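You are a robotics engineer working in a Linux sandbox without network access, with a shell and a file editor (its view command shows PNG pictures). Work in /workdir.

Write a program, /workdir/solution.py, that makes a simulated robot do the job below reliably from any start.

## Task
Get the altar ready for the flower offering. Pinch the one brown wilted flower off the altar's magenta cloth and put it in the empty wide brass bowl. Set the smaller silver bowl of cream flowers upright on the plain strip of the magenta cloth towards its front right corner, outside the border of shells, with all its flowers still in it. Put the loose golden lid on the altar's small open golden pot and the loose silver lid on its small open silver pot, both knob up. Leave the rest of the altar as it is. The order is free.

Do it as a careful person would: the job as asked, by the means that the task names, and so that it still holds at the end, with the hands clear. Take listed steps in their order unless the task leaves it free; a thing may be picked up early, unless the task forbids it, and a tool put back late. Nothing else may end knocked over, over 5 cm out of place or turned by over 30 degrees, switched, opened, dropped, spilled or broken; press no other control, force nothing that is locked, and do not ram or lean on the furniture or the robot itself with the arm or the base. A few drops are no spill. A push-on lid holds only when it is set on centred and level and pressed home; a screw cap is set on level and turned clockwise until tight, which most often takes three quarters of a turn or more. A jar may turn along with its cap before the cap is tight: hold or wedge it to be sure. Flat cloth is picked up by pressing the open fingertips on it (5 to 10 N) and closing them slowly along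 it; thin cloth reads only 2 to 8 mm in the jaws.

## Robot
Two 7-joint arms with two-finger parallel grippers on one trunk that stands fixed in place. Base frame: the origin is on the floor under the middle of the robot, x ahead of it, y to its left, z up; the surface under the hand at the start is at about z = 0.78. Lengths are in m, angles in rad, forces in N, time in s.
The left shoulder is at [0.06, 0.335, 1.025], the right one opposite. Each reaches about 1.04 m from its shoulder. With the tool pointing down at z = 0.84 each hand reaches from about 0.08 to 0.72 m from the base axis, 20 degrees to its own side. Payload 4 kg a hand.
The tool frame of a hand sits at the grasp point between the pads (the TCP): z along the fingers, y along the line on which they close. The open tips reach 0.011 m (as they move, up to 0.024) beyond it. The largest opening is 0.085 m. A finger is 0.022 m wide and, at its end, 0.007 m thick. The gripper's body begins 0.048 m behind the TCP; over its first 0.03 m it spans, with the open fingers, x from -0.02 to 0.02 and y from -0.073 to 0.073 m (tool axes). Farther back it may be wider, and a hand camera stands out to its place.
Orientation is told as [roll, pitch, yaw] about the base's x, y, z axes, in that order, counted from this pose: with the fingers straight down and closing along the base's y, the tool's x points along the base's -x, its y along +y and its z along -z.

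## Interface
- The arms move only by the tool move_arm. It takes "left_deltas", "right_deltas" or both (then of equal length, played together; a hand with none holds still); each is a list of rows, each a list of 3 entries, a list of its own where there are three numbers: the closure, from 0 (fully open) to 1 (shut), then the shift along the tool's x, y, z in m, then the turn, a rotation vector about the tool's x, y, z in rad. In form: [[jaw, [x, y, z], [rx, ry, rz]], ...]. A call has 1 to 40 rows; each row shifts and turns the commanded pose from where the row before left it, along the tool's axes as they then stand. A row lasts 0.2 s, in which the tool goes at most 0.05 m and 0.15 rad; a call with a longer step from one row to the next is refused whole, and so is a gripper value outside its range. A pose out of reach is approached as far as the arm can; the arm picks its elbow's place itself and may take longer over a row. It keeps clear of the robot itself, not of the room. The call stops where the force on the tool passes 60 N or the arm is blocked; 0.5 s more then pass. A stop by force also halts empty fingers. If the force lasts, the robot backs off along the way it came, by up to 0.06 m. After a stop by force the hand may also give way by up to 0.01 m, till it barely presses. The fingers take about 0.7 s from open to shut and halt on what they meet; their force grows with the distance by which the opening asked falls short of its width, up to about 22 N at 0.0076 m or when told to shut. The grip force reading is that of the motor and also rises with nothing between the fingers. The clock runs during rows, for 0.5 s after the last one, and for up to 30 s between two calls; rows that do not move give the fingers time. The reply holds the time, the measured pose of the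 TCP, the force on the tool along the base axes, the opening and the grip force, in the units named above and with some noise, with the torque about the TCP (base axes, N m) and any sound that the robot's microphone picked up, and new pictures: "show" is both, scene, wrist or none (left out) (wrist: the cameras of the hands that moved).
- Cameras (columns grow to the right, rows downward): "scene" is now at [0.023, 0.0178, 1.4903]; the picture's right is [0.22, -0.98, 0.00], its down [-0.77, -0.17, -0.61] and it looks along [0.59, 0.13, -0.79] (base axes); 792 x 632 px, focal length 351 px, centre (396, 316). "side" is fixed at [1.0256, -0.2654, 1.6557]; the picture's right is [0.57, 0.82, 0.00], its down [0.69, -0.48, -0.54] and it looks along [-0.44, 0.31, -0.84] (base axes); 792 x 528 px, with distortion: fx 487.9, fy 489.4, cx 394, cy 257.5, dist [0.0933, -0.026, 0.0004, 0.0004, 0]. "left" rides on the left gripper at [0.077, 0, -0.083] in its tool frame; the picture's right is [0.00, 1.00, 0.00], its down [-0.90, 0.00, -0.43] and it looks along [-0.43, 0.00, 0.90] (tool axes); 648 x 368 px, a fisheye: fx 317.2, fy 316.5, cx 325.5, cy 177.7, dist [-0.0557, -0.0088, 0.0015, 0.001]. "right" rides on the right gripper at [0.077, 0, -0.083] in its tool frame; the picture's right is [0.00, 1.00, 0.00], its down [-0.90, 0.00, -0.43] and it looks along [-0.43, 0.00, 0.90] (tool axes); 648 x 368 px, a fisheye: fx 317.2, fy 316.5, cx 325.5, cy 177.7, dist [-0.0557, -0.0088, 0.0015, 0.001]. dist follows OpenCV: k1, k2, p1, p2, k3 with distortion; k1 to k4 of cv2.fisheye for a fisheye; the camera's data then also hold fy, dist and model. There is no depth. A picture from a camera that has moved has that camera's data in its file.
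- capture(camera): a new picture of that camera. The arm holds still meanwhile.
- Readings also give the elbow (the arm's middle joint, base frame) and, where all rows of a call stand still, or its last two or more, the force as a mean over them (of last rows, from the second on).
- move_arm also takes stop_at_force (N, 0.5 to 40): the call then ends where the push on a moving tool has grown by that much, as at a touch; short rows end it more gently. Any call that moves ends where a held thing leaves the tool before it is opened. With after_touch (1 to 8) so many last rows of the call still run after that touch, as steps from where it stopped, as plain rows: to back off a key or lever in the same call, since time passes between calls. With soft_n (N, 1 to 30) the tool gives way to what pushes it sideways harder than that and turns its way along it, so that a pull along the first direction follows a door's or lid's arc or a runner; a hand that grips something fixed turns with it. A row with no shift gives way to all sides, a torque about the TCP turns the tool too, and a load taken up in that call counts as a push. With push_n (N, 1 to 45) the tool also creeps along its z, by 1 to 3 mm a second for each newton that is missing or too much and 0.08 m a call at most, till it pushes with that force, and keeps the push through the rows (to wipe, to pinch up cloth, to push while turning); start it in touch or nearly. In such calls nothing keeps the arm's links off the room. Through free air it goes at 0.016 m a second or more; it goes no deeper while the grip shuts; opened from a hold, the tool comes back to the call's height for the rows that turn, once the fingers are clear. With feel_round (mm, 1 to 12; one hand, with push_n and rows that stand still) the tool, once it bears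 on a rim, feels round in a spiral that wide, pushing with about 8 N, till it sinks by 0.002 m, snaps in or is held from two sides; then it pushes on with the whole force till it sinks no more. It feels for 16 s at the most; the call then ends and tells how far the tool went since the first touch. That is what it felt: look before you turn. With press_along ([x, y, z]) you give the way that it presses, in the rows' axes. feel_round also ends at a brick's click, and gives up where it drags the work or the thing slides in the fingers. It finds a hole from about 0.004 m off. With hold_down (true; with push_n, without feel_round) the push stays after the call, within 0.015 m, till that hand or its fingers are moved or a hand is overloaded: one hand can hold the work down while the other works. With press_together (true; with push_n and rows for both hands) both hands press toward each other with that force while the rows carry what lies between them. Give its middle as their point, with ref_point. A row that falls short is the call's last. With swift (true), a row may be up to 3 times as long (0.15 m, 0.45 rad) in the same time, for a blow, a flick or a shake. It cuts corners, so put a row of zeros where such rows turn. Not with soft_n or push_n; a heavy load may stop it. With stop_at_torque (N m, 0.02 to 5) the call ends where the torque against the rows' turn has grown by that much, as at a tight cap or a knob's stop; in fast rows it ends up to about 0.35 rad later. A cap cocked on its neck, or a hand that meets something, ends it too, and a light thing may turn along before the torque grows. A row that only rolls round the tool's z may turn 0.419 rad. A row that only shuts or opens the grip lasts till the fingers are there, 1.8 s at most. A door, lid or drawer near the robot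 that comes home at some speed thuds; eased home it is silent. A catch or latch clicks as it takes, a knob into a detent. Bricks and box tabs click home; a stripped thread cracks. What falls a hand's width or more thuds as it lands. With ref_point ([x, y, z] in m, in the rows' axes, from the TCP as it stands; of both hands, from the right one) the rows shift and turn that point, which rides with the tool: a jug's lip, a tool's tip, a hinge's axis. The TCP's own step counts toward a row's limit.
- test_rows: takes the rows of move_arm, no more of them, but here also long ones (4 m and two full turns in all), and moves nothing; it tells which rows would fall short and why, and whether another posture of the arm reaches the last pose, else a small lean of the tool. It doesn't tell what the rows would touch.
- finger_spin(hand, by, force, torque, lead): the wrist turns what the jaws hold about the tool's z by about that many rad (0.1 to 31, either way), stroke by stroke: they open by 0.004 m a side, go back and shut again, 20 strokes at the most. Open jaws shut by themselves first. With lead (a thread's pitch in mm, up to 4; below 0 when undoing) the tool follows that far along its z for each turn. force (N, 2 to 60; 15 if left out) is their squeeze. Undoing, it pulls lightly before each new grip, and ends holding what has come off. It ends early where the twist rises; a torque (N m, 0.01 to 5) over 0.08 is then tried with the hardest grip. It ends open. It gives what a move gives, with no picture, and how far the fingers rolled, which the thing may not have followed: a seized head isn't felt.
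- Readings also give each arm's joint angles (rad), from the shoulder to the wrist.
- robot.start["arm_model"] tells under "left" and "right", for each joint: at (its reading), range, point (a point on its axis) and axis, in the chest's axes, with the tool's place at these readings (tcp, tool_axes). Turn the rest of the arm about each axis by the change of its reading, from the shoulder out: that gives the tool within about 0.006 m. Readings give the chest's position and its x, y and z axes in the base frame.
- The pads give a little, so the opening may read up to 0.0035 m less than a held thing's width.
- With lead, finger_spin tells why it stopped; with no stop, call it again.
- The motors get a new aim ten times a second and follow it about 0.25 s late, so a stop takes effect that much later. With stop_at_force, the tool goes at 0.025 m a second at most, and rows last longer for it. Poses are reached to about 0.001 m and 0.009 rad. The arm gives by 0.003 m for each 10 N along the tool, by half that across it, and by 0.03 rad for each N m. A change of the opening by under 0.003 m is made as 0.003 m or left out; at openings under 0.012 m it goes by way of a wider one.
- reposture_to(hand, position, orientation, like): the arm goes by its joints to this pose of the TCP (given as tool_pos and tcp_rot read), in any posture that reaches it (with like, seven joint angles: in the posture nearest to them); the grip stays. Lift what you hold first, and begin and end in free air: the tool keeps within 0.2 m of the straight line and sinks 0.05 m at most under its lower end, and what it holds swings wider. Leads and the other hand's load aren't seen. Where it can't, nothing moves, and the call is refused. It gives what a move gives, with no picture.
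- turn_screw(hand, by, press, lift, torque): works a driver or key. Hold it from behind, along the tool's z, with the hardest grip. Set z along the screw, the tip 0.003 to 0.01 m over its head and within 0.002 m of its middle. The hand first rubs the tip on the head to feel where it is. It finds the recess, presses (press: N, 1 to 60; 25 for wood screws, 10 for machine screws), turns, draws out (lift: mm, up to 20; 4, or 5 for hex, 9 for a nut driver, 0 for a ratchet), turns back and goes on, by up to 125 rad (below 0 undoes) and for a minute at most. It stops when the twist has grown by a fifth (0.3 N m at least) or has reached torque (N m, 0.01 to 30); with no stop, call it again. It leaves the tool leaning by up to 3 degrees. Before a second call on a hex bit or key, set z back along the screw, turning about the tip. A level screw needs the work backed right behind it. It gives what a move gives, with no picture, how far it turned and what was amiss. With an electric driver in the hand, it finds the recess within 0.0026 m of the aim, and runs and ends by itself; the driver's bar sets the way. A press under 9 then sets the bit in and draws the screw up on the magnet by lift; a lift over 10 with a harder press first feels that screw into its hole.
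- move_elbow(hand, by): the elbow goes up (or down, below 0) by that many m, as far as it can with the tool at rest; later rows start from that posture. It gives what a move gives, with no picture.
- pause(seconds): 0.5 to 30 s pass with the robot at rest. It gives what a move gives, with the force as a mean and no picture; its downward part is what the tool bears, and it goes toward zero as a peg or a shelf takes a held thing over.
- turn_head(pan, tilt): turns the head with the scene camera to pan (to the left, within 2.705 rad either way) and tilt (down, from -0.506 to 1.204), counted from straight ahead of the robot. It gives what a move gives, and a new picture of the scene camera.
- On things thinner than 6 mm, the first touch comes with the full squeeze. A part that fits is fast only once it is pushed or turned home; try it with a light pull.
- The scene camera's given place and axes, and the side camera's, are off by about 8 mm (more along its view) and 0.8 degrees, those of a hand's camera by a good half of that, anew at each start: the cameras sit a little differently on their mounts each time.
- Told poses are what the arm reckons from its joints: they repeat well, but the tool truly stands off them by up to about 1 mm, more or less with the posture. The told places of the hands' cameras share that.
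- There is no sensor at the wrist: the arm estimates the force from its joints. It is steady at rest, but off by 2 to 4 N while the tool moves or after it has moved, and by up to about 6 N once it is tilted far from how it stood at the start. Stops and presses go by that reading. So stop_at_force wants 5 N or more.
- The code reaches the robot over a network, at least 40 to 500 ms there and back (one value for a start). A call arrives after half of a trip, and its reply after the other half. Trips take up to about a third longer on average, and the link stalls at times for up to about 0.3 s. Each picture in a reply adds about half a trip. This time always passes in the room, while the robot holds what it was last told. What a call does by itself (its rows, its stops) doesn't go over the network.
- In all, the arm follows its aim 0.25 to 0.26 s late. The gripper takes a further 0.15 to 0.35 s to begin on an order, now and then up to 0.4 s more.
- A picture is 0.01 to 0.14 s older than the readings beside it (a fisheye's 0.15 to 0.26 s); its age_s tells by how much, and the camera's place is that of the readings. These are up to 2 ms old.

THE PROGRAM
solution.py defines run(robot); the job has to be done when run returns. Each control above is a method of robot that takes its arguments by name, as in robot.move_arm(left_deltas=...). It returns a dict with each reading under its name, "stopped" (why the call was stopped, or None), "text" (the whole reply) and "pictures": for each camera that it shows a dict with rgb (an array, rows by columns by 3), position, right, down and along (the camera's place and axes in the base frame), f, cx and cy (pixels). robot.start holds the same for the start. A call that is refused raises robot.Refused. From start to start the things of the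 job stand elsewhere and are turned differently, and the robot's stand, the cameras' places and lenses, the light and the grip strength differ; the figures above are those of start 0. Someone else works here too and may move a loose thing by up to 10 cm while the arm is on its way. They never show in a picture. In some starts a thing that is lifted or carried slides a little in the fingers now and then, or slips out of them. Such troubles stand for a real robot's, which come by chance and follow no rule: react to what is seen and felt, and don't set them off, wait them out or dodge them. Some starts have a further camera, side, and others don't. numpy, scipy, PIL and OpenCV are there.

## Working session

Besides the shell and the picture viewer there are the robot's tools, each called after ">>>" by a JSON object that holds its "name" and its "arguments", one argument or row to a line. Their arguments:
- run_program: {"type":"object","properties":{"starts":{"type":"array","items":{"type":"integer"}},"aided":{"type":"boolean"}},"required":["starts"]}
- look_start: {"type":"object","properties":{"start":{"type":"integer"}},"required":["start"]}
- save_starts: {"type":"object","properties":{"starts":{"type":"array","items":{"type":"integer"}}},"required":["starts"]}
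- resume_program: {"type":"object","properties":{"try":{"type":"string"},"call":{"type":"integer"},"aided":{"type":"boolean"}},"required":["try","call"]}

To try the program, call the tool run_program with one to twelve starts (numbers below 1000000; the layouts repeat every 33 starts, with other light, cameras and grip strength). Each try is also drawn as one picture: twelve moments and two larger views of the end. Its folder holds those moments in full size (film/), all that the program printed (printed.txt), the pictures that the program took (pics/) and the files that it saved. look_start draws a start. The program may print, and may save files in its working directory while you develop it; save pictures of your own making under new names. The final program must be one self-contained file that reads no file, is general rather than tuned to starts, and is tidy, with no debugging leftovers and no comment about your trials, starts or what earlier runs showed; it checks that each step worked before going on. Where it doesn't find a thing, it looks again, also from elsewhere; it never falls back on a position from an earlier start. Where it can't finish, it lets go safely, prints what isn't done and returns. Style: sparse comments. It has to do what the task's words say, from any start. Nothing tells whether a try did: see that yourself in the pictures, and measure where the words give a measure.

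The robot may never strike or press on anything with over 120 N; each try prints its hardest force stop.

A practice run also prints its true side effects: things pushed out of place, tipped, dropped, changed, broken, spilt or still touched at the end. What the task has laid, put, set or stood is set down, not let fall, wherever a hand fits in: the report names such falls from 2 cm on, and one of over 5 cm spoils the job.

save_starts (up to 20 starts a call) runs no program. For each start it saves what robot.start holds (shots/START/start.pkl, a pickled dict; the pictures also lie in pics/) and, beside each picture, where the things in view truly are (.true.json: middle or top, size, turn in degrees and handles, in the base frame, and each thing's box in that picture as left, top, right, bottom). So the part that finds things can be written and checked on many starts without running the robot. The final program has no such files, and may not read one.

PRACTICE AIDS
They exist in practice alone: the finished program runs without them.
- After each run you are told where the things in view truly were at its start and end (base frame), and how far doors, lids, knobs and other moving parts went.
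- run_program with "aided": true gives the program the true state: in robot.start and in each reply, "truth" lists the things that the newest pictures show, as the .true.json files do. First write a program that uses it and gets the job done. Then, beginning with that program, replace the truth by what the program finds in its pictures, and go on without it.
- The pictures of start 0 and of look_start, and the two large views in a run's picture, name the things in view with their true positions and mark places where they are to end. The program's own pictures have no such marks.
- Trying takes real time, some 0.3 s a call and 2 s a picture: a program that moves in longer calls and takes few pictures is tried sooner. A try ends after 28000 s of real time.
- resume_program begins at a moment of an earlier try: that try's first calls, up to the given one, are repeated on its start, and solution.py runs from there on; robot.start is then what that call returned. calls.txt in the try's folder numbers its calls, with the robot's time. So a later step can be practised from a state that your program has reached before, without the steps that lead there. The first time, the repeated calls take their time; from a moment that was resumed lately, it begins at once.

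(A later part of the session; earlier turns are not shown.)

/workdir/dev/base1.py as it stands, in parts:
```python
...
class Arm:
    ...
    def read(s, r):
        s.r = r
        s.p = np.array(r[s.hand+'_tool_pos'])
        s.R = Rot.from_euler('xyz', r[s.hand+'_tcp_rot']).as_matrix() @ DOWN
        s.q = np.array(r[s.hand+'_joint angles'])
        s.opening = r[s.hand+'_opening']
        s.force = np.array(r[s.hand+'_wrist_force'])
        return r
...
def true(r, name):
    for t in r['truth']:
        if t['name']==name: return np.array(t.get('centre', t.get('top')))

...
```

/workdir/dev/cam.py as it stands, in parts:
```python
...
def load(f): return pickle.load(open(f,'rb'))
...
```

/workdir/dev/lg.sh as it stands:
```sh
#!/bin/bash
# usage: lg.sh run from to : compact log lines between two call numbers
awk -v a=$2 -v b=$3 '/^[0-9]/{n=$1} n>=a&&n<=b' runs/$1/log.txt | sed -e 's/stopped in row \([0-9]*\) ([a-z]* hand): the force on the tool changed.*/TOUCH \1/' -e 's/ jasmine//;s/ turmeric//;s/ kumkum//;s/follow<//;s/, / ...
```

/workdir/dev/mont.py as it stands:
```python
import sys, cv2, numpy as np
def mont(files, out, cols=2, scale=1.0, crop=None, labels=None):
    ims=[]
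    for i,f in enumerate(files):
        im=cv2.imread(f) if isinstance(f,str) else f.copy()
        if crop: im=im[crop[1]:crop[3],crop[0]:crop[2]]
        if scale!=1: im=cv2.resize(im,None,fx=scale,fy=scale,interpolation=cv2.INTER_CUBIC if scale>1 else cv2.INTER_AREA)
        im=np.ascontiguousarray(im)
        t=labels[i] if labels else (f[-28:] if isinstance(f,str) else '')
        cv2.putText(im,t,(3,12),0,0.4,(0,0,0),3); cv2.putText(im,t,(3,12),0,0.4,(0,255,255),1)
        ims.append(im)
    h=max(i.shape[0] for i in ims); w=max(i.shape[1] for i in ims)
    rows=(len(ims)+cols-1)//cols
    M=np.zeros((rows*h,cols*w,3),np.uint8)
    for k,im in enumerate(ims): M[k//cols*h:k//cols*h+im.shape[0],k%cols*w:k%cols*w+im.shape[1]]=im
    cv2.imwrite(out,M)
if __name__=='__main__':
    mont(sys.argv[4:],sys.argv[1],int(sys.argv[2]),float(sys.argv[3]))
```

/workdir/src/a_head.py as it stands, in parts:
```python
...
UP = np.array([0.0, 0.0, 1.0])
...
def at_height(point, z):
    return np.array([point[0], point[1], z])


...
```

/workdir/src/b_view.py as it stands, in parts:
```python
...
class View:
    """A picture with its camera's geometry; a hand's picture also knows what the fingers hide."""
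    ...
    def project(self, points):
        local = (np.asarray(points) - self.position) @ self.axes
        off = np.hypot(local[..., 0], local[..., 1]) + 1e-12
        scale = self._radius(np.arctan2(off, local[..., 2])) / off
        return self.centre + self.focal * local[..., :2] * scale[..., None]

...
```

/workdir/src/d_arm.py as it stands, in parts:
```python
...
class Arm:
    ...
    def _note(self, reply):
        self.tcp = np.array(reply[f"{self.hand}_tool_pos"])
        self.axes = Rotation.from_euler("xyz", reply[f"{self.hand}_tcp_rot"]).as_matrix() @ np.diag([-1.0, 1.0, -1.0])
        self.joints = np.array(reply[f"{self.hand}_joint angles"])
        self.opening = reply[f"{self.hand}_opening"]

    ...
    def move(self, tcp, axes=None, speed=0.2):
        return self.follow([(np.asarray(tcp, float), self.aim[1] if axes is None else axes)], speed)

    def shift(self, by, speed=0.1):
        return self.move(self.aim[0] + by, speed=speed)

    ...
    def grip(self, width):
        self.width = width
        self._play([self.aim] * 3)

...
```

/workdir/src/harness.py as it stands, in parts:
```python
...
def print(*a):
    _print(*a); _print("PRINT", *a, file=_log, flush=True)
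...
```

```bash
cd /workdir && for s in 2 3 15; do echo "=== $s"; dev/lg.sh 010_start$s 0 200 | awk '/clear_flower/{f=1} f' | awk '/set_bowl/{exit} {print}' | grep -v "VIEW\|view_from" | cut -c1-200 | head -40; done
```

```text
=== 2
30 51.5 move<set_down r 3 [0.7382 -0.2876 0.909] w 0.0317 g 0.1 F [1.8 1.4 -1.3] 
31 53.3 feel<set_down<clear_flower r 6 [0.739 -0.288 0.8871] w 0.0317 g 0.1 F [1.2 -0.1 0.0] 
32 56.5 feel<set_down<clear_flower r 13 [0.7397 -0.2873 0.8788] w 0.0317 g 0.4 F [0.9 0.0 4.9] 
   REST -0.0007791786853826865
33 57.7 move<shift r 3 [0.7394 -0.2873 0.8788] w 0.0317 g 0.3 F [1.4 -0.3 3.9] 
34 60.9 grip<clear_flower<attempt r 3 [0.7398 -0.2866 0.8797] w 0.0175 g 0.1 F [2.4 -0.5 3.9] 
      T wilted flower [0.743 -0.278 0.862] 26 [0.854 0.869]
PRINT the pinch missed the flower
37 63.3 move<shift r 5 [0.7385 -0.2882 0.9128] w 0.0175 g 0.1 F [0.6 0.7 -2.4] stopped in row 3 (right hand): the held thing left the tool; the commanded pose is now the measured one
      T wilted flower [0.742 -0.278 0.86] 16 [0.854 0.866]
47 77.3 travel<close_in r 9 [0.7412 -0.2789 0.9076] w 0.0323 g 0.0 F [1.0 -0.2 -0.7] 
50 79.8 move<set_down r 3 [0.741 -0.2785 0.9079] w 0.0323 g 0.1 F [1.0 -0.2 -0.7] 
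51 81.6 feel<set_down<clear_flower r 6 [0.7409 -0.2793 0.8862] w 0.0323 g 0.0 F [1.6 0.2 -0.7] 
52 84.8 feel<set_down<clear_flower r 13 [0.7419 -0.2784 0.879] w 0.0323 g 0.0 F [-0.2 0.3 1.1] TOUCH 13
      T wilted flower [0.742 -0.278 0.86] 14 [0.854 0.865]
   REST 0.00042082131461729233
53 86.0 move<shift r 3 [0.7418 -0.2784 0.8801] w 0.0323 g 0.0 F [-0.1 -0.1 -0.6] 
      T wilted flower [0.742 -0.278 0.86] 16 [0.854 0.866]
54 87.6 grip<clear_flower<attempt r 3 [0.7418 -0.2784 0.8801] w 0.0172 g 0.1 F [-0.1 -0.1 -0.5] 
      T wilted flower [0.741 -0.278 0.858] 1 [0.855 0.861]
PRINT the pinch missed the flower
57 90.4 move<shift r 5 [0.7402 -0.2798 0.9407] w 0.0172 g 0.0 F [1.2 0.0 -3.0] 
67 105.5 travel<close_in r 14 [0.7404 -0.2796 0.9088] w 0.032 g 0.0 F [0.4 2.1 -2.1] 
70 108.0 move<set_down r 3 [0.7403 -0.2792 0.909] w 0.032 g 0.1 F [0.4 2.3 -2.2] 
71 109.9 feel<set_down<clear_flower r 6 [0.7404 -0.2787 0.8871] w 0.032 g 0.1 F [2.3 0.2 -0.6] 
72 113.3 feel<set_down<clear_flower r 13 [0.7406 -0.2781 0.8789] w 0.032 g 0.1 F [2.0 0.8 0.0] TOUCH 13
   REST -0.0006791786853826975
73 114.5 move<shift r 3 [0.7408 -0.278 0.8798] w 0.032 g 0.1 F [2.4 1.2 -1.2] 
74 116.1 grip<clear_flower<attempt r 3 [0.7408 -0.278 0.8798] w 0.0172 g 0.1 F [2.5 1.2 -1.1] 
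PRINT the pinch missed the flower
77 118.9 move<shift r 5 [0.7404 -0.2805 0.9408] w 0.0172 g 0.1 F [0.8 0.6 -3.3] 
87 133.1 travel<close_in r 10 [0.6129 -0.1016 0.8606] w 0.0851 g 0.0 F [1.3 -0.9 -1.3] 
=== 3
30 56.7 move<set_down r 3 [0.7032 -0.3004 0.9074] w 0.0316 g 0.0 F [-2.0 0.1 -0.1] 
31 58.6 feel<set_down<clear_flower r 6 [0.7028 -0.3006 0.8855] w 0.0316 g 0.0 F [-1.0 -0.8 0.5] 
32 61.9 feel<set_down<clear_flower r 13 [0.7031 -0.3001 0.879] w 0.0316 g 0.5 F [-1.1 -1.1 2.2] TOUCH 12
   REST -0.0005791786853827086
33 63.3 move<shift r 3 [0.703 -0.2999 0.8798] w 0.0316 g 0.1 F [-1.4 -0.5 0.5] 
      T wilted flower [0.703 -0.302 0.857] 0 [0.855 0.86]
34 65.6 grip<clear_flower<attempt r 3 [0.703 -0.3 0.88] w 0.0249 g 1.4 F [-1.3 -0.5 0.7] stopped in row 3 (right hand): the held thing left the tool; the commanded pose is now the measured one
      T wilted flower [0.704 -0.3 0.857] 0 [0.855 0.86]
35 73.5 travel<close_in r 35 [0.4735 -0.1989 0.8744] w 0.0171 g 0.0 F [-1.5 0.2 -0.5] 
PRINT the wilted flower slipped out of the fingers
38 77.0 move<shift r 5 [0.4676 -0.2009 0.934] w 0.0171 g 0.0 F [-1.1 0.2 -1.8] 
48 91.5 travel<close_in r 9 [0.703 -0.2995 0.9081] w 0.0319 g 0.1 F [-1.0 -0.6 -1.1] 
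51 94.5 move<set_down r 3 [0.7027 -0.3001 0.9088] w 0.0319 g 0.0 F [-1.6 -0.9 -0.7] 
52 96.5 feel<set_down<clear_flower r 6 [0.7028 -0.3005 0.8868] w 0.0319 g 0.2 F [-0.8 -0.7 0.3] 
53 100.0 feel<set_down<clear_flower r 13 [0.7034 -0.3002 0.8789] w 0.0319 g 0.0 F [-0.3 0.1 2.0] TOUCH 13
   REST -0.0006791786853826975
54 101.3 move<shift r 3 [0.7034 -0.3003 0.8801] w 0.0319 g 0.0 F [-0.8 -0.3 0.1] 
55 103.3 grip<clear_flower<attempt r 3 [0.7035 -0.3003 0.8802] w 0.018 g 0.0 F [-0.8 -0.4 0.3] 
PRINT the pinch missed the flower
58 106.8 move<shift r 5 [0.7014 -0.2995 0.9407] w 0.018 g 0.0 F [-1.5 0.6 -0.8] 
68 123.7 travel<close_in r 9 [0.7026 -0.2995 0.9074] w 0.0319 g 0.1 F [-0.9 1.0 -0.1] 
71 126.8 move<set_down r 3 [0.7026 -0.2996 0.9078] w 0.0319 g 0.1 F [-0.8 0.9 -0.1] 
72 128.7 feel<set_down<clear_flower r 6 [0.703 -0.2994 0.8862] w 0.0319 g 0.1 F [0.2 0.7 0.7] 
73 132.2 feel<set_down<clear_flower r 13 [0.7031 -0.299 0.8789] w 0.0319 g 0.0 F [0.4 -1.2 1.6] TOUCH 13
   REST -0.0006791786853826975
74 133.6 move<shift r 3 [0.7031 -0.2991 0.8801] w 0.0319 g 0.1 F [0.0 -0.9 1.1] 
75 135.3 grip<clear_flower<attempt r 3 [0.7032 -0.2991 0.8802] w 0.018 g 0.0 F [0.1 -0.7 1.0] 
PRINT the pinch missed the flower
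78 138.9 move<shift r 5 [0.702 -0.2993 0.9402] w 0.018 g 0.0 F [-1.0 0.5 -1.0] 
88 155.7 travel<close_in r 10 [0.6129 -0.101 0.8609] w 0.0853 g 0.0 F [-1.3 -0.8 0.8] 
=== 15
30 54.8 move<set_down r 3 [0.7293 -0.2535 0.9089] w 0.0315 g 0.0 F [-1.2 1.8 1.3] 
31 56.7 feel<set_down<clear_flower r 6 [0.7294 -0.2532 0.8869] w 0.0315 g 0.1 F [-0.9 1.3 2.4] 
32 60.0 feel<set_down<clear_flower r 13 [0.7294 -0.2531 0.8788] w 0.0315 g 0.2 F [0.2 1.3 6.6] 
   REST -0.0007791786853826865
33 61.4 move<shift r 3 [0.7293 -0.2531 0.8788] w 0.0315 g 0.1 F [0.5 1.5 5.6] 
34 64.0 grip<clear_flower<attempt r 3 [0.7302 -0.2526 0.8794] w 0.0192 g 2.7 F [0.6 1.9 6.5] 
      T wilted flower [0.733 -0.251 0.857] 0 [0.855 0.86]
      T golden pot [0.73 0.165 0.868] 0 [0.855 0.881]
35 72.0 travel<close_in r 36 [0.4918 -0.1433 0.8746] w 0.0185 g 3.1 F [-0.7 1.6 -0.1] 
      T wilted flower [0.496 -0.14 0.853] 8 [0.849 0.858]
PRINT the wilted flower slipped out of the fingers
      T wilted flower [0.497 -0.14 0.853] 8 [0.849 0.858]
38 75.2 move<shift r 5 [0.4873 -0.1454 0.9348] w 0.0185 g 2.9 F [-0.7 0.1 -0.5] 
      T wilted flower [0.492 -0.142 0.913] 8 [0.909 0.918]
      T wilted flower [0.532 -0.133 0.787] 0 [0.784 0.79]
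48 89.3 travel<close_in r 10 [0.5301 -0.132 0.8485] w 0.0315 g 0.2 F [0.8 1.3 2.7] 
51 92.1 move<set_down r 3 [0.5304 -0.1323 0.8489] w 0.0315 g 0.1 F [0.7 1.3 2.7] 
52 94.7 feel<set_down<clear_flower r 9 [0.5307 -0.1315 0.8158] w 0.0315 g 0.1 F [0.3 1.3 1.4] 
53 97.5 feel<set_down<clear_flower r 13 [0.5306 -0.1314 0.8111] w 0.0315 g 0.1 F [-0.8 0.7 3.2] TOUCH 11
   REST 0.002520821314617283
54 98.8 move<shift r 3 [0.5306 -0.1317 0.8122] w 0.0315 g 0.0 F [-0.1 1.5 1.3] 
55 100.8 grip<clear_flower<attempt r 3 [0.5311 -0.1315 0.8132] w 0.0175 g 0.3 F [-0.2 0.4 3.3] 
      T wilted flower [0.532 -0.131 0.787] 0 [0.784 0.79]
PRINT the pinch missed the flower
58 104.0 move<shift r 5 [0.5289 -0.1325 0.8725] w 0.0175 g 0.1 F [-0.6 2.1 -1.0] 
      T wilted flower [0.531 -0.131 0.787] 0 [0.784 0.79]
68 118.4 travel<close_in r 10 [0.5301 -0.131 0.8478] w 0.0315 g 0.1 F [0.1 0.1 1.7] 
71 121.3 move<set_down r 3 [0.5298 -0.1313 0.8479] w 0.0315 g 0.1 F [0.0 0.8 1.3] 
72 123.8 feel<set_down<clear_flower r 9 [0.5293 -0.1309 0.8154] w 0.0315 g 0.1 F [-0.7 1.0 2.6] 
73 126.9 feel<set_down<clear_flower r 13 [0.5298 -0.1308 0.8096] w 0.0315 g 0.0 F [-1.6 1.7 2.9] TOUCH 12
   REST 0.0010208213146172262
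74 128.2 move<shift r 3 [0.5299 -0.1314 0.8111] w 0.0315 g 0.1 F [-0.5 1.2 0.6] 
75 130.0 grip<clear_flower<attempt r 3 [0.5299 -0.1312 0.8112] w 0.0185 g 2.7 F [-0.6 1.2 0.7] 
      T wilted flower [0.531 -0.13 0.787] 0 [0.784 0.79]
PRINT the pinch missed the flower
78 133.2 move<shift r 5 [0.5285 -0.1322 0.8714] w 0.0185 g 2.9 F [0.1 0.1 -0.7] 
      T wilted flower [0.53 -0.131 0.847] 0 [0.844 0.85]
      T wilted flower [0.492 -0.132 0.787] 0 [0.784 0.79]
88 147.6 travel<close_in r 10 [0.6128 -0.0527 0.861] w 0.0851 g 0.0 F [-1.2 1.6 1.6] 
```

```bash
cd /workdir && ls runs/010_start2 | head -20; cat runs/010_start2/printed.txt | head -30; python3 - <<'E'
import json,glob
for s in [0,1,2,3,4,5,7,9,11,13,15,16,25]:
    for f in glob.glob(f'shots/{s}/pics/*scene*.true.json')+glob.glob(f'shots/{s}/*scene*.true.json'):
        d=json.load(open(f))
        L=d if isinstance(d,list) else d.get('things',d)
        for t in L:
            if 'wilted' in t['name']: print(s,{k:v for k,v in t.items() if k!='name'})
E
```

```text
calls.txt
film
film.png
log.txt
pics
printed.txt
solution.py
v000.pkl
v001.pkl
v002.pkl
v003.pkl
v004.pkl
v005.pkl
v006.pkl
v007.pkl
v008.pkl
v009.pkl
v010.pkl
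v011.pkl
v012.pkl
the pinch missed the flower
the pinch missed the flower
the pinch missed the flower
0 {'centre': [0.72, -0.241, 0.857], 'size': [0.02, 0.02, 0.006], 'yaw': -90.0, 'tilt': 0, 'foot_top_z': [0.855, 0.86]}
1 {'centre': [0.72, -0.241, 0.857], 'size': [0.02, 0.02, 0.006], 'yaw': -90.0, 'tilt': 0, 'foot_top_z': [0.855, 0.86]}
2 {'centre': [0.739, -0.287, 0.857], 'size': [0.02, 0.02, 0.006], 'yaw': 114.0, 'tilt': 0, 'foot_top_z': [0.855, 0.86]}
3 {'centre': [0.704, -0.302, 0.857], 'size': [0.02, 0.02, 0.006], 'yaw': 154.0, 'tilt': 0, 'foot_top_z': [0.855, 0.86]}
4 {'centre': [0.702, -0.304, 0.858], 'size': [0.02, 0.02, 0.006], 'yaw': 53.0, 'tilt': 1, 'foot_top_z': [0.855, 0.861], 'box': [441, 282, 450, 290]}
5 {'centre': [0.77, -0.241, 0.857], 'size': [0.02, 0.02, 0.006], 'yaw': -90.0, 'tilt': 0, 'foot_top_z': [0.855, 0.86]}
7 {'centre': [0.702, -0.205, 0.858], 'size': [0.02, 0.02, 0.006], 'yaw': -58.0, 'tilt': 1, 'foot_top_z': [0.855, 0.861]}
9 {'centre': [0.717, -0.179, 0.857], 'size': [0.02, 0.02, 0.006], 'yaw': -105.0, 'tilt': 0, 'foot_top_z': [0.855, 0.86]}
11 {'centre': [0.72, -0.191, 0.857], 'size': [0.02, 0.02, 0.006], 'yaw': -90.0, 'tilt': 0, 'foot_top_z': [0.855, 0.86]}
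13 {'centre': [0.734, -0.253, 0.857], 'size': [0.02, 0.02, 0.006], 'yaw': 153.0, 'tilt': 0, 'foot_top_z': [0.855, 0.86]}
15 {'centre': [0.731, -0.254, 0.857], 'size': [0.02, 0.02, 0.006], 'yaw': 85.0, 'tilt': 0, 'foot_top_z': [0.855, 0.86]}
16 {'centre': [0.77, -0.241, 0.857], 'size': [0.02, 0.02, 0.006], 'yaw': -90.0, 'tilt': 0, 'foot_top_z': [0.855, 0.86]}
25 {'centre': [0.72, -0.191, 0.857], 'size': [0.02, 0.02, 0.006], 'yaw': -90.0, 'tilt': 0, 'foot_top_z': [0.855, 0.86]}
```

```bash
cd /workdir && for s in 4 5 7 9 11 13 25; do echo "=== $s"; dev/lg.sh 010_start$s 0 200 | grep -A3 "grip<clear_flower" | cut -c1-160 | head -4; done; for s in 1 16; do echo "=== $s"; dev/lg.sh 008_start$s 0 200 | grep -A3 "grip<clear_flower" | cut -c1-160 | head -4; done
```

```text
=== 4
34 62.0 grip<clear_flower<attempt r 3 [0.7016 -0.3039 0.88] w 0.019 g 4.7 F [-0.1 1.6 -1.0] 
      T wilted flower [0.702 -0.303 0.857] 0 [0.854 0.86]
35 70.0 travel<close_in r 35 [0.4909 -0.1923 0.8743] w 0.0187 g 4.1 F [-0.5 0.5 -0.5] 
      T wilted flower [0.494 -0.191 0.852] 8 [0.847 0.857]
=== 5
34 59.1 grip<clear_flower<attempt r 3 [0.7689 -0.2446 0.8808] w 0.0192 g 3.8 F [-0.9 0.8 -0.6] 
      T wilted flower [0.771 -0.241 0.857] 0 [0.855 0.86]
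35 67.2 travel<close_in r 37 [0.5237 -0.1359 0.8752] w 0.0192 g 3.5 F [-1.3 0.9 -0.7] 
      T wilted flower [0.528 -0.134 0.852] 3 [0.848 0.855]
=== 7
34 61.6 grip<clear_flower<attempt r 3 [0.7014 -0.2048 0.88] w 0.0192 g 5.0 F [1.2 1.1 1.4] 
      T wilted flower [0.702 -0.205 0.857] 0 [0.855 0.86]
35 69.5 travel<close_in r 35 [0.4934 -0.0968 0.8749] w 0.0187 g 3.8 F [0.1 1.8 -0.8] 
      T wilted flower [0.498 -0.095 0.853] 9 [0.848 0.857]
=== 9
34 63.6 grip<clear_flower<attempt r 3 [0.7169 -0.1793 0.8803] w 0.0187 g 4.3 F [-0.7 -0.2 0.4] 
      T wilted flower [0.716 -0.179 0.857] 0 [0.855 0.86]
35 72.5 travel<close_in r 40 [0.4938 -0.0973 0.8738] w 0.0187 g 4.4 F [-1.3 0.8 2.0] 
      T wilted flower [0.499 -0.096 0.851] 9 [0.847 0.856]
=== 11
34 57.8 grip<clear_flower<attempt r 3 [0.7201 -0.1915 0.8798] w 0.0192 g 3.6 F [0.4 1.4 4.5] 
      T wilted flower [0.721 -0.19 0.857] 0 [0.855 0.86]
35 65.7 travel<close_in r 36 [0.4933 -0.0958 0.8746] w 0.0192 g 2.9 F [0.9 0.8 -1.9] 
      T wilted flower [0.497 -0.093 0.853] 9 [0.848 0.857]
=== 13
34 61.3 grip<clear_flower<attempt r 3 [0.7326 -0.2521 0.8777] w 0.0192 g 4.0 F [-0.6 -1.0 0.6] 
      T wilted flower [0.734 -0.253 0.857] 0 [0.854 0.86]
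35 69.4 travel<close_in r 36 [0.4758 -0.1458 0.8753] w 0.0192 g 4.1 F [-0.1 -0.8 -1.1] 
      T wilted flower [0.48 -0.145 0.854] 9 [0.849 0.859]
=== 25
34 70.0 grip<clear_flower<attempt r 3 [0.719 -0.1915 0.8799] w 0.0187 g 4.3 F [-0.1 -0.2 1.2] 
35 78.2 travel<close_in r 36 [0.4922 -0.0968 0.8743] w 0.0187 g 4.8 F [-0.7 -0.3 0.5] 
      T wilted flower [0.496 -0.094 0.852] 9 [0.847 0.857]
   VIEW 9 right close_in<clear_flower<attempt
=== 1
34 75.2 grip<clear_flower<attempt r 3 [0.7202 -0.241 0.8805] w 0.0192 g 5.1 F [0.2 0.2 -0.4] 
35 83.7 travel<close_in r 37 [0.4911 -0.1454 0.8744] w 0.0192 g 5.1 F [-1.2 1.1 -1.1] 
      T wilted flower [0.495 -0.144 0.852] 9 [0.847 0.857]
      T wilted flower [0.495 -0.144 0.851] 9 [0.846 0.856]
=== 16
34 59.1 grip<clear_flower<attempt r 3 [0.7685 -0.2422 0.8804] w 0.0189 g 7.7 F [0.1 -0.4 2.3] 
      T wilted flower [0.77 -0.24 0.857] 0 [0.855 0.86]
35 67.5 travel<close_in r 38 [0.5423 -0.1438 0.8749] w 0.0189 g 4.9 F [0.4 -0.1 -0.5] 
      T wilted flower [0.546 -0.142 0.852] 3 [0.848 0.855]
```

```bash
cd /workdir && python3 - <<'E'
import sys,glob,pickle,numpy as np,cv2
sys.path.insert(0,'dev')
from mont import mont
exec(open('src/a_head.py').read()); exec(open('src/b_view.py').read())
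ims=[];labs=[]
for s in (2,3):
    for f in sorted(glob.glob(f'runs/010_start{s}/v*.pkl')):
        d=pickle.load(open(f,'rb'))
        if d['call']>82: break
        t=[t for t in d['truth'] if 'wilted' in t['name']]
        if not t or d['hand']!='right': continue
        t=t[0]
        v=View(d['picture'],d['mount'],d['tool'])
        dist=np.linalg.norm(v.position-t['centre'])
        print(s,f[-8:],d['call'],d['where'][:3],t['centre'],t['size'],t['yaw'],t['tilt'],round(dist,3), np.degrees(np.arctan2(d['tool'][1][1,0],d['tool'][1][0,0])).round())
        if dist<0.2:
            u,w=v.project(np.array(t['centre'])).astype(int)
            im=cv2.copyMakeBorder(v.rgb[:,:,::-1],80,80,80,80,0)[w:w+160,u:u+160]
            ims.append(im);labs.append(f'{s} c{d["call"]}')
mont(ims,'pics/m.png',6,1.6,labels=labs)
E
```

```text
2 v001.pkl 8 ['calibrate'] [0.739, -0.287, 0.857] [0.02, 0.02, 0.006] 114.0 0 0.426 -47.0
2 v002.pkl 11 ['calibrate'] [0.739, -0.287, 0.857] [0.02, 0.02, 0.006] 114.0 0 0.436 39.0
2 v003.pkl 14 ['calibrate'] [0.739, -0.287, 0.857] [0.02, 0.02, 0.006] 114.0 0 0.481 39.0
2 v004.pkl 17 ['calibrate'] [0.739, -0.287, 0.857] [0.02, 0.02, 0.006] 114.0 0 0.46 125.0
2 v005.pkl 20 ['view_from', 'survey'] [0.739, -0.287, 0.857] [0.02, 0.02, 0.006] 114.0 0 0.462 -2.0
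2 v006.pkl 23 ['view_from', 'survey'] [0.739, -0.287, 0.857] [0.02, 0.02, 0.006] 114.0 0 0.409 -2.0
2 v007.pkl 26 ['view_from', 'survey'] [0.739, -0.287, 0.857] [0.02, 0.02, 0.006] 114.0 0 0.399 -2.0
2 v008.pkl 29 ['close_in', 'clear_flower', 'attempt'] [0.739, -0.287, 0.857] [0.02, 0.02, 0.006] 114.0 0 0.142 74.0
2 v009.pkl 36 ['attempt'] [0.743, -0.278, 0.862] [0.02, 0.02, 0.006] 124.0 26 0.108 74.0
2 v010.pkl 40 ['view_from', 'survey', 'attempt'] [0.742, -0.278, 0.86] [0.02, 0.02, 0.006] 122.0 16 0.46 -2.0
2 v011.pkl 43 ['view_from', 'survey', 'attempt'] [0.742, -0.278, 0.86] [0.02, 0.02, 0.006] 122.0 16 0.404 -2.0
2 v012.pkl 46 ['view_from', 'survey', 'attempt'] [0.742, -0.278, 0.86] [0.02, 0.02, 0.006] 122.0 16 0.395 -2.0
2 v013.pkl 49 ['close_in', 'clear_flower', 'attempt'] [0.742, -0.278, 0.86] [0.02, 0.02, 0.006] 122.0 16 0.138 45.0
2 v014.pkl 56 ['attempt'] [0.741, -0.278, 0.858] [0.02, 0.02, 0.006] 121.0 1 0.117 45.0
2 v015.pkl 60 ['view_from', 'survey', 'attempt'] [0.741, -0.278, 0.858] [0.02, 0.02, 0.006] 121.0 1 0.46 -2.0
2 v016.pkl 63 ['view_from', 'survey', 'attempt'] [0.741, -0.278, 0.858] [0.02, 0.02, 0.006] 121.0 1 0.405 -2.0
2 v017.pkl 66 ['view_from', 'survey', 'attempt'] [0.741, -0.278, 0.858] [0.02, 0.02, 0.006] 121.0 1 0.396 -2.0
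2 v018.pkl 69 ['close_in', 'clear_flower', 'attempt'] [0.741, -0.278, 0.858] [0.02, 0.02, 0.006] 121.0 1 0.141 85.0
2 v019.pkl 76 ['attempt'] [0.741, -0.278, 0.858] [0.02, 0.02, 0.006] 122.0 1 0.117 85.0
2 v020.pkl 80 ['view_from', 'survey', 'attempt'] [0.741, -0.278, 0.858] [0.02, 0.02, 0.006] 122.0 1 0.46 -2.0
3 v001.pkl 8 ['calibrate'] [0.704, -0.302, 0.857] [0.02, 0.02, 0.006] 154.0 0 0.416 -46.0
3 v002.pkl 11 ['calibrate'] [0.704, -0.302, 0.857] [0.02, 0.02, 0.006] 154.0 0 0.434 39.0
3 v003.pkl 14 ['calibrate'] [0.704, -0.302, 0.857] [0.02, 0.02, 0.006] 154.0 0 0.471 39.0
3 v004.pkl 17 ['calibrate'] [0.704, -0.302, 0.857] [0.02, 0.02, 0.006] 154.0 0 0.45 125.0
3 v005.pkl 20 ['view_from', 'survey'] [0.704, -0.302, 0.857] [0.02, 0.02, 0.006] 154.0 0 0.447 -2.0
3 v006.pkl 23 ['view_from', 'survey'] [0.704, -0.302, 0.857] [0.02, 0.02, 0.006] 154.0 0 0.401 -2.0
3 v007.pkl 26 ['view_from', 'survey'] [0.704, -0.302, 0.857] [0.02, 0.02, 0.006] 154.0 0 0.407 -2.0
3 v008.pkl 29 ['close_in', 'clear_flower', 'attempt'] [0.704, -0.302, 0.857] [0.02, 0.02, 0.006] 154.0 0 0.157 3.0
3 v009.pkl 37 ['attempt'] [0.704, -0.3, 0.857] [0.02, 0.02, 0.006] 151.0 0 0.237 18.0
3 v010.pkl 41 ['view_from', 'survey', 'attempt'] [0.704, -0.3, 0.857] [0.02, 0.02, 0.006] 151.0 0 0.445 -2.0
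3 v011.pkl 44 ['view_from', 'survey', 'attempt'] [0.704, -0.3, 0.857] [0.02, 0.02, 0.006] 151.0 0 0.401 -2.0
3 v012.pkl 47 ['view_from', 'survey', 'attempt'] [0.704, -0.3, 0.857] [0.02, 0.02, 0.006] 151.0 0 0.408 -2.0
3 v013.pkl 50 ['close_in', 'clear_flower', 'attempt'] [0.704, -0.3, 0.857] [0.02, 0.02, 0.006] 151.0 0 0.158 3.0
3 v014.pkl 57 ['attempt'] [0.704, -0.3, 0.857] [0.02, 0.02, 0.006] 151.0 0 0.134 3.0
3 v015.pkl 61 ['view_from', 'survey', 'attempt'] [0.704, -0.3, 0.857] [0.02, 0.02, 0.006] 151.0 0 0.446 -2.0
3 v016.pkl 64 ['view_from', 'survey', 'attempt'] [0.704, -0.3, 0.857] [0.02, 0.02, 0.006] 151.0 0 0.401 -2.0
3 v017.pkl 67 ['view_from', 'survey', 'attempt'] [0.704, -0.3, 0.857] [0.02, 0.02, 0.006] 151.0 0 0.408 -2.0
3 v018.pkl 70 ['close_in', 'clear_flower', 'attempt'] [0.704, -0.3, 0.857] [0.02, 0.02, 0.006] 151.0 0 0.157 3.0
3 v019.pkl 77 ['attempt'] [0.704, -0.3, 0.857] [0.02, 0.02, 0.006] 151.0 0 0.134 3.0
3 v020.pkl 81 ['view_from', 'survey', 'attempt'] [0.704, -0.3, 0.857] [0.02, 0.02, 0.006] 151.0 0 0.446 -2.0
```

View /workdir/pics/m.png

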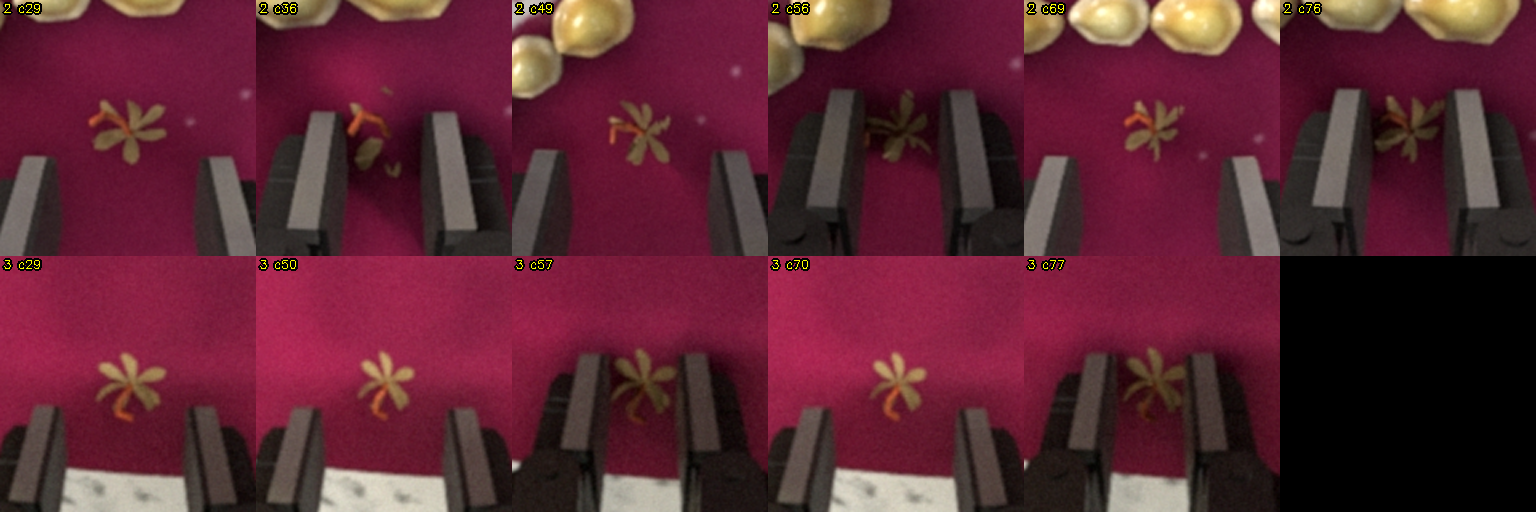

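```bash
cd /workdir && tail -50 runs/009_start1/solution.py; sed -n 28,38p runs/010_start3/calls.txt | cut -c1-200; grep -h "REST" runs/010_*/log.txt | head -40
```

```text
    def move(self, tcp, axes=None, speed=0.2):
        return self.follow([(np.asarray(tcp, float), self.aim[1] if axes is None else axes)], speed)

    def shift(self, by, speed=0.1):
        return self.move(self.aim[0] + by, speed=speed)

    def feel(self, tcp, step=0.004, force=6.0):
        """Goes straight and slowly to a place; tells whether something was touched on the way."""
        axes = self.aim[1]
        count = max(int(np.ceil(np.linalg.norm(tcp - self.aim[0]) / step)), 1)
        rows = [between(self.aim, (tcp, axes), (i + 1) / count) for i in range(count)]
        return not self._play(rows, stop_at_force=force)

    def grip(self, width):
        self.width = width
        self._play([self.aim] * 3)

    def look(self):
        self._note(self.robot.pause(seconds=0.5))
        picture = self.robot.capture(camera=self.hand)["pictures"][self.hand]
        return View(picture, self.mount, (self.tcp, self.axes, self.opening))



def run(robot):
    arm = Arm(robot,'left'); arm.width=0.0
    def T(tag):
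        r = robot.pause(seconds=0.5); arm._note(r)
        d = {t['name']:t for t in r['truth']}
        l,p = d['silver kumkum pot lid'], d['silver kumkum pot']
        if tag: print(tag,'z',arm.tcp[2],'Fz',r['left_wrist_force'][2],'lid',l['centre'],l['tilt'],'pot',p['centre'][:2],p['tilt'])
        return np.array(l['centre']),np.array(p['centre'])
    l,p = T('start'); off = arm.tcp-l
    for mode,e in (('own',(2.5,0)),('own',(0,2.5)),('own',(-3,0)),('own',(0,-3.5)),('fr',(2.5,0)),('fr',(0,2.5)),('fr',(0,0))):
        l,p = T('')
        goal = at_height(arm.tcp+p-l+np.array([*e,0])/1000, 0.8963+(arm.tcp-l)[2])
        arm.move(goal+0.006*UP)
        arm.feel(goal-0.005*UP,0.001,5.0); T(f'{mode}{e} want {goal[2]:.4f} touch')
        c = arm.aim[0].copy(); axes=arm.aim[1]
        if mode=='own':
            n=24
            rows=[(c+np.array([np.cos(i*np.pi/4),np.sin(i*np.pi/4),0])*0.003*min(i/10,1,(n-i)/6)-UP*(c[2]-goal[2]+0.0005)*min(i/8,1),axes) for i in range(1,n+1)]
            arm._play(rows)
        else:
            r=robot.move_arm(left_deltas=[[1,[0,0,0],[0,0,0]]]*5,push_n=4,feel_round=4,press_along=(axes.T@-UP).tolist())
            arm._note(r); arm.aim=(arm.tcp,arm.axes); print(str(r['stopped'])[:110], np.round((arm.tcp-c)*1000,1))
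        T('  after')
        arm.grip(0.024); l,p=T('  open')
        arm.move(l+off); arm.grip(0); arm.shift(0.008*UP)
28 54.9 s pause
29 55.2 s capture
30 56.7 s move_arm
31 58.6 s move_arm
32 61.9 s move_arm
33 63.3 s move_arm
34 65.6 s move_arm
35 73.5 s move_arm
36 74.8 s pause
37 75.0 s capture
38 77.0 s move_arm
   REST -0.00047917868538271957
   REST -0.0008960581374173326
   REST -0.0026791786853826993
   REST -0.0004063469992856561
   REST -0.0007791786853826865
   REST 0.002520821314617283
   REST 0.0010208213146172262
   REST -0.0007981005808811448
   REST -0.0007791786853826865
   REST 0.00042082131461729233
   REST -0.0006791786853826975
   REST -0.001005548195007533
   REST -0.0009791786853826645
   REST -0.00140531046808956
   REST -0.0005791786853827086
   REST -0.0006791786853826975
   REST -0.0006791786853826975
   REST -0.0008977126320732776
   REST -0.0009791786853826645
   REST -0.00030052996724294623
   REST -0.0006331333807094719
   REST -0.00030153610159600053
   REST -0.0009791786853826645
   REST -0.008198740464114285
   REST -0.00047917868538271957
   REST -0.0012992489531630236
```

```bash
cd /workdir && cp solution.py dev/sol_010.py && cat src/a_head.py src/b_view.py src/d_arm.py > solution.py && cat >> solution.py <<'E'
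def run(robot):
    arm = Arm(robot,'right'); arm.width=0.032
    def T(tag):
        r = robot.pause(seconds=0.5); arm._note(r)
        d = {t['name']:t for t in r['truth']}
        l = d['wilted jasmine flower']
        if tag: print(tag,'tcp',arm.tcp,'w',arm.opening,'g',r['right_grip_force'],'Fz',r['right_wrist_force'][2],'fl',l['centre'],l['tilt'],l['size'])
        return np.array(l['centre'])
    l=T('start'); z0=arm.tcp[2]
    for lift,off in ((0.003,0.002),(0.0025,-0.002),(0.002,0.002),(0.004,-0.002),(0.005,0.002)):
        arm.move(at_height(l+[-0.001,off,0],z0+0.012))
        arm.move(at_height(arm.aim[0],z0+lift),speed=0.03); T(f'lift {lift} off {off}')
        arm.grip(0.024); T('  24')
        arm.grip(0.0175); T('  17.5')
        arm.shift(0.02*UP); T('  up')
        arm.shift(-0.02*UP,0.03); arm.grip(0.032); l=T('  open')
        arm.shift(0.01*UP)
E
```

```text
(no output)
```

>>> {"name": "resume_program", "arguments": {
  "try": "010_start3",
  "call": 32,
  "aided": true
}}

```text
start 3: the program ran to its end; ended at 161 s after 66 calls; force stops 0; side effects: wilted flower broken; picture: runs/011_start3/film.png
truly, at the start (base frame, m): wilted jasmine flower middle [0.704, -0.302, 0.857], turned 154.0 degrees; brass offering bowl middle [0.496, -0.191, 0.802], turned -31.0 degrees; small flower bowl middle [0.62, -0.101, 0.797], turned -90.0 degrees; magenta cloth top [0.765, -0.313, 0.855], turned -92.0 degrees; golden turmeric pot lid middle [0.511, 0.111, 0.792], turned 107.0 degrees; golden turmeric pot middle [0.76, 0.116, 0.868], turned -47.0 degrees; silver kumkum pot lid middle [0.37, 0.162, 0.799], turned 82.0 degrees; silver kumkum pot middle [0.859, 0.117, 0.867], turned 55.0 degrees; white tube rack middle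 [0.517, -0.475, 0.9], turned -88.0 degrees; shallow white basket middle [0.517, -0.475, 0.953], turned -88.0 degrees; cream jasmine flower middle [0.602, -0.101, 0.808], turned -24.0 degrees; teaspoon middle [0.495, -0.015, 0.787], turned -82.0 degrees; cream jasmine flower middle [0.614, -0.119, 0.808], turned 13.0 degrees; cream jasmine flower middle [0.604, -0.109, 0.802], turned -178.0 degrees; cowrie shell middle [0.708, 0.04, 0.86], turned 92.0 degrees; cowrie shell middle [0.696, -0.223, 0.86], turned 92.0 degrees
truly, at the end (base frame, m): wilted jasmine flower middle [0.705, -0.299, 0.858], turned 124.0 degrees; brass offering bowl middle [0.496, -0.191, 0.802], turned -31.0 degrees; small flower bowl middle [0.62, -0.101, 0.797], turned -90.0 degrees; magenta cloth top [0.765, -0.313, 0.855], turned -92.0 degrees; golden turmeric pot lid middle [0.511, 0.111, 0.792], turned 107.0 degrees; golden turmeric pot middle [0.76, 0.116, 0.868], turned -47.0 degrees; silver kumkum pot lid middle [0.37, 0.162, 0.799], turned 82.0 degrees; silver kumkum pot middle [0.859, 0.117, 0.867], turned 55.0 degrees; cowrie shell middle [0.705, -0.243, 0.86], turned -1.0 degrees; cowrie shell middle [0.731, -0.243, 0.859], turned 177.0 degrees; cowrie shell middle [0.754, -0.247, 0.86], turned 176.0 degrees; cowrie shell middle [0.696, -0.223, 0.86], turned 92.0 degrees; cowrie shell middle [0.783, -0.247, 0.861], turned 177.0 degrees; cowrie shell middle [0.698, -0.198, 0.859], turned 87.0 degrees; tiny red bangle middle [0.746, -0.199, 0.856], turned -59.0 degrees; tiny red bangle middle [0.771, -0.208, 0.856], turned -93.0 degrees
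5 tcp [ 0.7015 -0.2997  0.8816] w 0.0177 g 0.1 Fz 0.5 fl [0.704, -0.3, 0.857] 0 [0.02, 0.02, 0.006]
  up tcp [ 0.7013 -0.2995  0.9019] w 0.0177 g 0.1 Fz -1.2 fl [0.704, -0.3, 0.857] 0 [0.02, 0.02, 0.006]
  open tcp [ 0.7014 -0.2993  0.8819] w 0.0316 g 0.0 Fz 1.0 fl [0.704, -0.3, 0.857] 0 [0.02, 0.02, 0.006]
lift 0.0025 off -0.002 tcp [ 0.7031 -0.3025  0.8819] w 0.0316 g 0.0 Fz 0.4 fl [0.704, -0.3, 0.857] 0 [0.02, 0.02, 0.006]
  24 tcp [ 0.7031 -0.3025  0.8819] w 0.0235 g 0.1 Fz 0.3 fl [0.704, -0.3, 0.857] 0 [0.02, 0.02, 0.006]
  17.5 tcp [ 0.7031 -0.3025  0.8819] w 0.0177 g 0.1 Fz 0.4 fl [0.704, -0.302, 0.857] 0 [0.02, 0.02, 0.006]
  up tcp [ 0.7029 -0.3017  0.901 ] w 0.0177 g 0.0 Fz -1.7 fl [0.704, -0.302, 0.857] 0 [0.02, 0.02, 0.006]
  open tcp [ 0.7034 -0.3018  0.8813] w 0.0316 g 0.1 Fz 1.1 fl [0.704, -0.302, 0.857] 0 [0.02, 0.02, 0.006]
lift 0.002 off 0.002 tcp [ 0.7026 -0.3003  0.8809] w 0.0316 g 0.0 Fz -1.4 fl [0.704, -0.302, 0.857] 0 [0.02, 0.02, 0.006]
  24 tcp [ 0.7026 -0.3003  0.8809] w 0.0235 g 0.1 Fz -1.2 fl [0.704, -0.302, 0.857] 0 [0.02, 0.02, 0.006]
  17.5 tcp [ 0.7026 -0.3003  0.8809] w 0.0177 g 0.1 Fz -1.2 fl [0.705, -0.301, 0.857] 0 [0.02, 0.02, 0.006]
  up tcp [ 0.7034 -0.3001  0.9006] w 0.0177 g 0.1 Fz 0.0 fl [0.705, -0.301, 0.857] 0 [0.02, 0.02, 0.006]
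  open tcp [ 0.7029 -0.2999  0.8809] w 0.0316 g 0.0 Fz 0.3 fl [0.705, -0.297, 0.857] 0 [0.02, 0.02, 0.006]
lift 0.004 off -0.002 tcp [ 0.7032 -0.2992  0.8832] w 0.0316 g 0.0 Fz -0.3 fl [0.705, -0.297, 0.857] 0 [0.02, 0.02, 0.006]
  24 tcp [ 0.7032 -0.2992  0.8832] w 0.0235 g 0.1 Fz -0.4 fl [0.705, -0.297, 0.857] 0 [0.02, 0.02, 0.006]
  17.5 tcp [ 0.7032 -0.2992  0.8832] w 0.0177 g 0.1 Fz -0.4 fl [0.705, -0.298, 0.857] 0 [0.02, 0.02, 0.006]
  up tcp [ 0.7038 -0.2992  0.9027] w 0.0177 g 0.1 Fz -0.6 fl [0.705, -0.298, 0.857] 0 [0.02, 0.02, 0.006]
  open tcp [ 0.7035 -0.2991  0.8828] w 0.0316 g 0.1 Fz 0.4 fl [0.705, -0.298, 0.857] 0 [0.02, 0.02, 0.006]
lift 0.005 off 0.002 tcp [ 0.7035 -0.2964  0.8843] w 0.0316 g 0.0 Fz -0.3 fl [0.705, -0.298, 0.857] 0 [0.02, 0.02, 0.006]
  24 tcp [ 0.7035 -0.2964  0.8843] w 0.0235 g 0.0 Fz -0.3 fl [0.705, -0.298, 0.857] 0 [0.02, 0.02, 0.006]
  17.5 tcp [ 0.7035 -0.2964  0.8843] w 0.0177 g 0.1 Fz -0.3 fl [0.705, -0.298, 0.857] 0 [0.02, 0.02, 0.006]
  up tcp [ 0.7036 -0.2961  0.9038] w 0.0177 g 0.1 Fz -1.1 fl [0.705, -0.298, 0.857] 0 [0.02, 0.02, 0.006]
  open tcp [ 0.7033 -0.296   0.8835] w 0.0316 g 0.1 Fz 0.5 fl [0.705, -0.299, 0.858] 9 [0.02, 0.02, 0.006]
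```

```bash
cd /workdir && head -5 runs/011_start3/printed.txt; sed -n 32,45p runs/011_start3/calls.txt; for s in 2 3 4 5 7 9 11 13 15 25; do echo -n "$s: "; grep "grip<set_bowl" runs/010_start$s/log.txt | head -1 | cut -c1-100; done
```

```text
start tcp [ 0.7032 -0.3002  0.8789] w 0.0316 g 0.0 Fz 1.6 fl [0.703, -0.302, 0.857] 0 [0.02, 0.02, 0.006]
lift 0.003 off 0.002 tcp [ 0.7016 -0.2997  0.8817] w 0.0316 g 0.2 Fz 0.6 fl [0.703, -0.302, 0.857] 0 [0.02, 0.02, 0.006]
  24 tcp [ 0.7015 -0.2997  0.8816] w 0.0235 g 0.1 Fz 0.4 fl [0.704, -0.301, 0.857] 1 [0.02, 0.02, 0.006]
  17.5 tcp [ 0.7015 -0.2997  0.8816] w 0.0177 g 0.1 Fz 0.5 fl [0.704, -0.3, 0.857] 0 [0.02, 0.02, 0.006]
  up tcp [ 0.7013 -0.2995  0.9019] w 0.0177 g 0.1 Fz -1.2 fl [0.704, -0.3, 0.857] 0 [0.02, 0.02, 0.006]
32 61.9 s move_arm
33 63.2 s pause
34 64.5 s move_arm
35 66.1 s move_arm
36 67.4 s pause
37 69.1 s move_arm
38 70.4 s pause
39 72.7 s move_arm
40 74.0 s pause
41 75.5 s move_arm
42 76.8 s pause
43 78.8 s move_arm
44 80.5 s move_arm
45 81.8 s pause
2: 92 141.0 grip<set_bowl<attempt r 3 [0.6197, -0.1009, 0.8113] w 0.0696 g 43.8 F [2.5, 0.2, 0.2] q [-2
3: 93 164.1 grip<set_bowl<attempt r 3 [0.6201, -0.101, 0.8117] w 0.0696 g 39.9 F [-1.1, -1.5, 4.5] q [0
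4: 49 89.8 grip<set_bowl<attempt r 3 [0.6199, -0.1009, 0.8109] w 0.0697 g 43.9 F [0.9, -0.3, 0.5] q [0.
5: 49 85.7 grip<set_bowl<attempt r 3 [0.6706, -0.0507, 0.8124] w 0.0692 g 35.5 F [-0.5, -0.3, 1.3] q [0
7: 49 89.5 grip<set_bowl<attempt r 3 [0.6193, -0.0017, 0.8119] w 0.0684 g 44.8 F [-1.3, 0.7, 1.5] q [0.
9: 49 92.6 grip<set_bowl<attempt r 3 [0.6202, -0.0013, 0.8114] w 0.0679 g 43.5 F [-1.1, -0.8, 2.0] q [0
11: 49 84.3 grip<set_bowl<attempt r 3 [0.6195, -0.0003, 0.8102] w 0.068 g 24.2 F [-0.6, 1.0, -0.9] q [0.
13: 49 89.9 grip<set_bowl<attempt r 3 [0.6197, -0.0515, 0.8112] w 0.0692 g 25.0 F [-1.9, -1.0, -0.1] q [
15: 93 156.2 grip<set_bowl<attempt r 3 [0.62, -0.0517, 0.8114] w 0.0693 g 43.5 F [-0.8, 0.2, 1.3] q [0.2
25: 49 101.2 grip<set_bowl<attempt r 3 [0.6182, -0.0006, 0.8114] w 0.0679 g 45.6 F [-1.1, -0.7, 1.0] q [
```

```bash
cd /workdir && cat src/a_head.py src/b_view.py src/d_arm.py > solution.py && cat >> solution.py <<'E'
def run(robot):
    arm = Arm(robot,'right'); arm.width=0.032
    def T(tag):
        r = robot.pause(seconds=0.5); arm._note(r)
        d = {t['name']:t for t in r['truth']}
        l = d['wilted jasmine flower']
        if tag: print(tag,'w',arm.opening,'g',r['right_grip_force'],'fl',l['centre'][2],l['tilt'],end=' |')
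        return np.array(l['centre'])
    l=T('start'); z0=arm.tcp[2]
    arm.move(at_height(l,z0+0.0025),speed=0.03)
    for w in (.021,.0205,.020,.0197,.0194,.0191,.0188,.0185,.0182,.0179,.0176):
        arm.grip(0.024)
        arm.grip(w); T(f'\n{w}')
        arm.shift(0.01*UP); T('  up')
        arm.shift(-0.01*UP,0.03)
E
```

```text
(no output)
```

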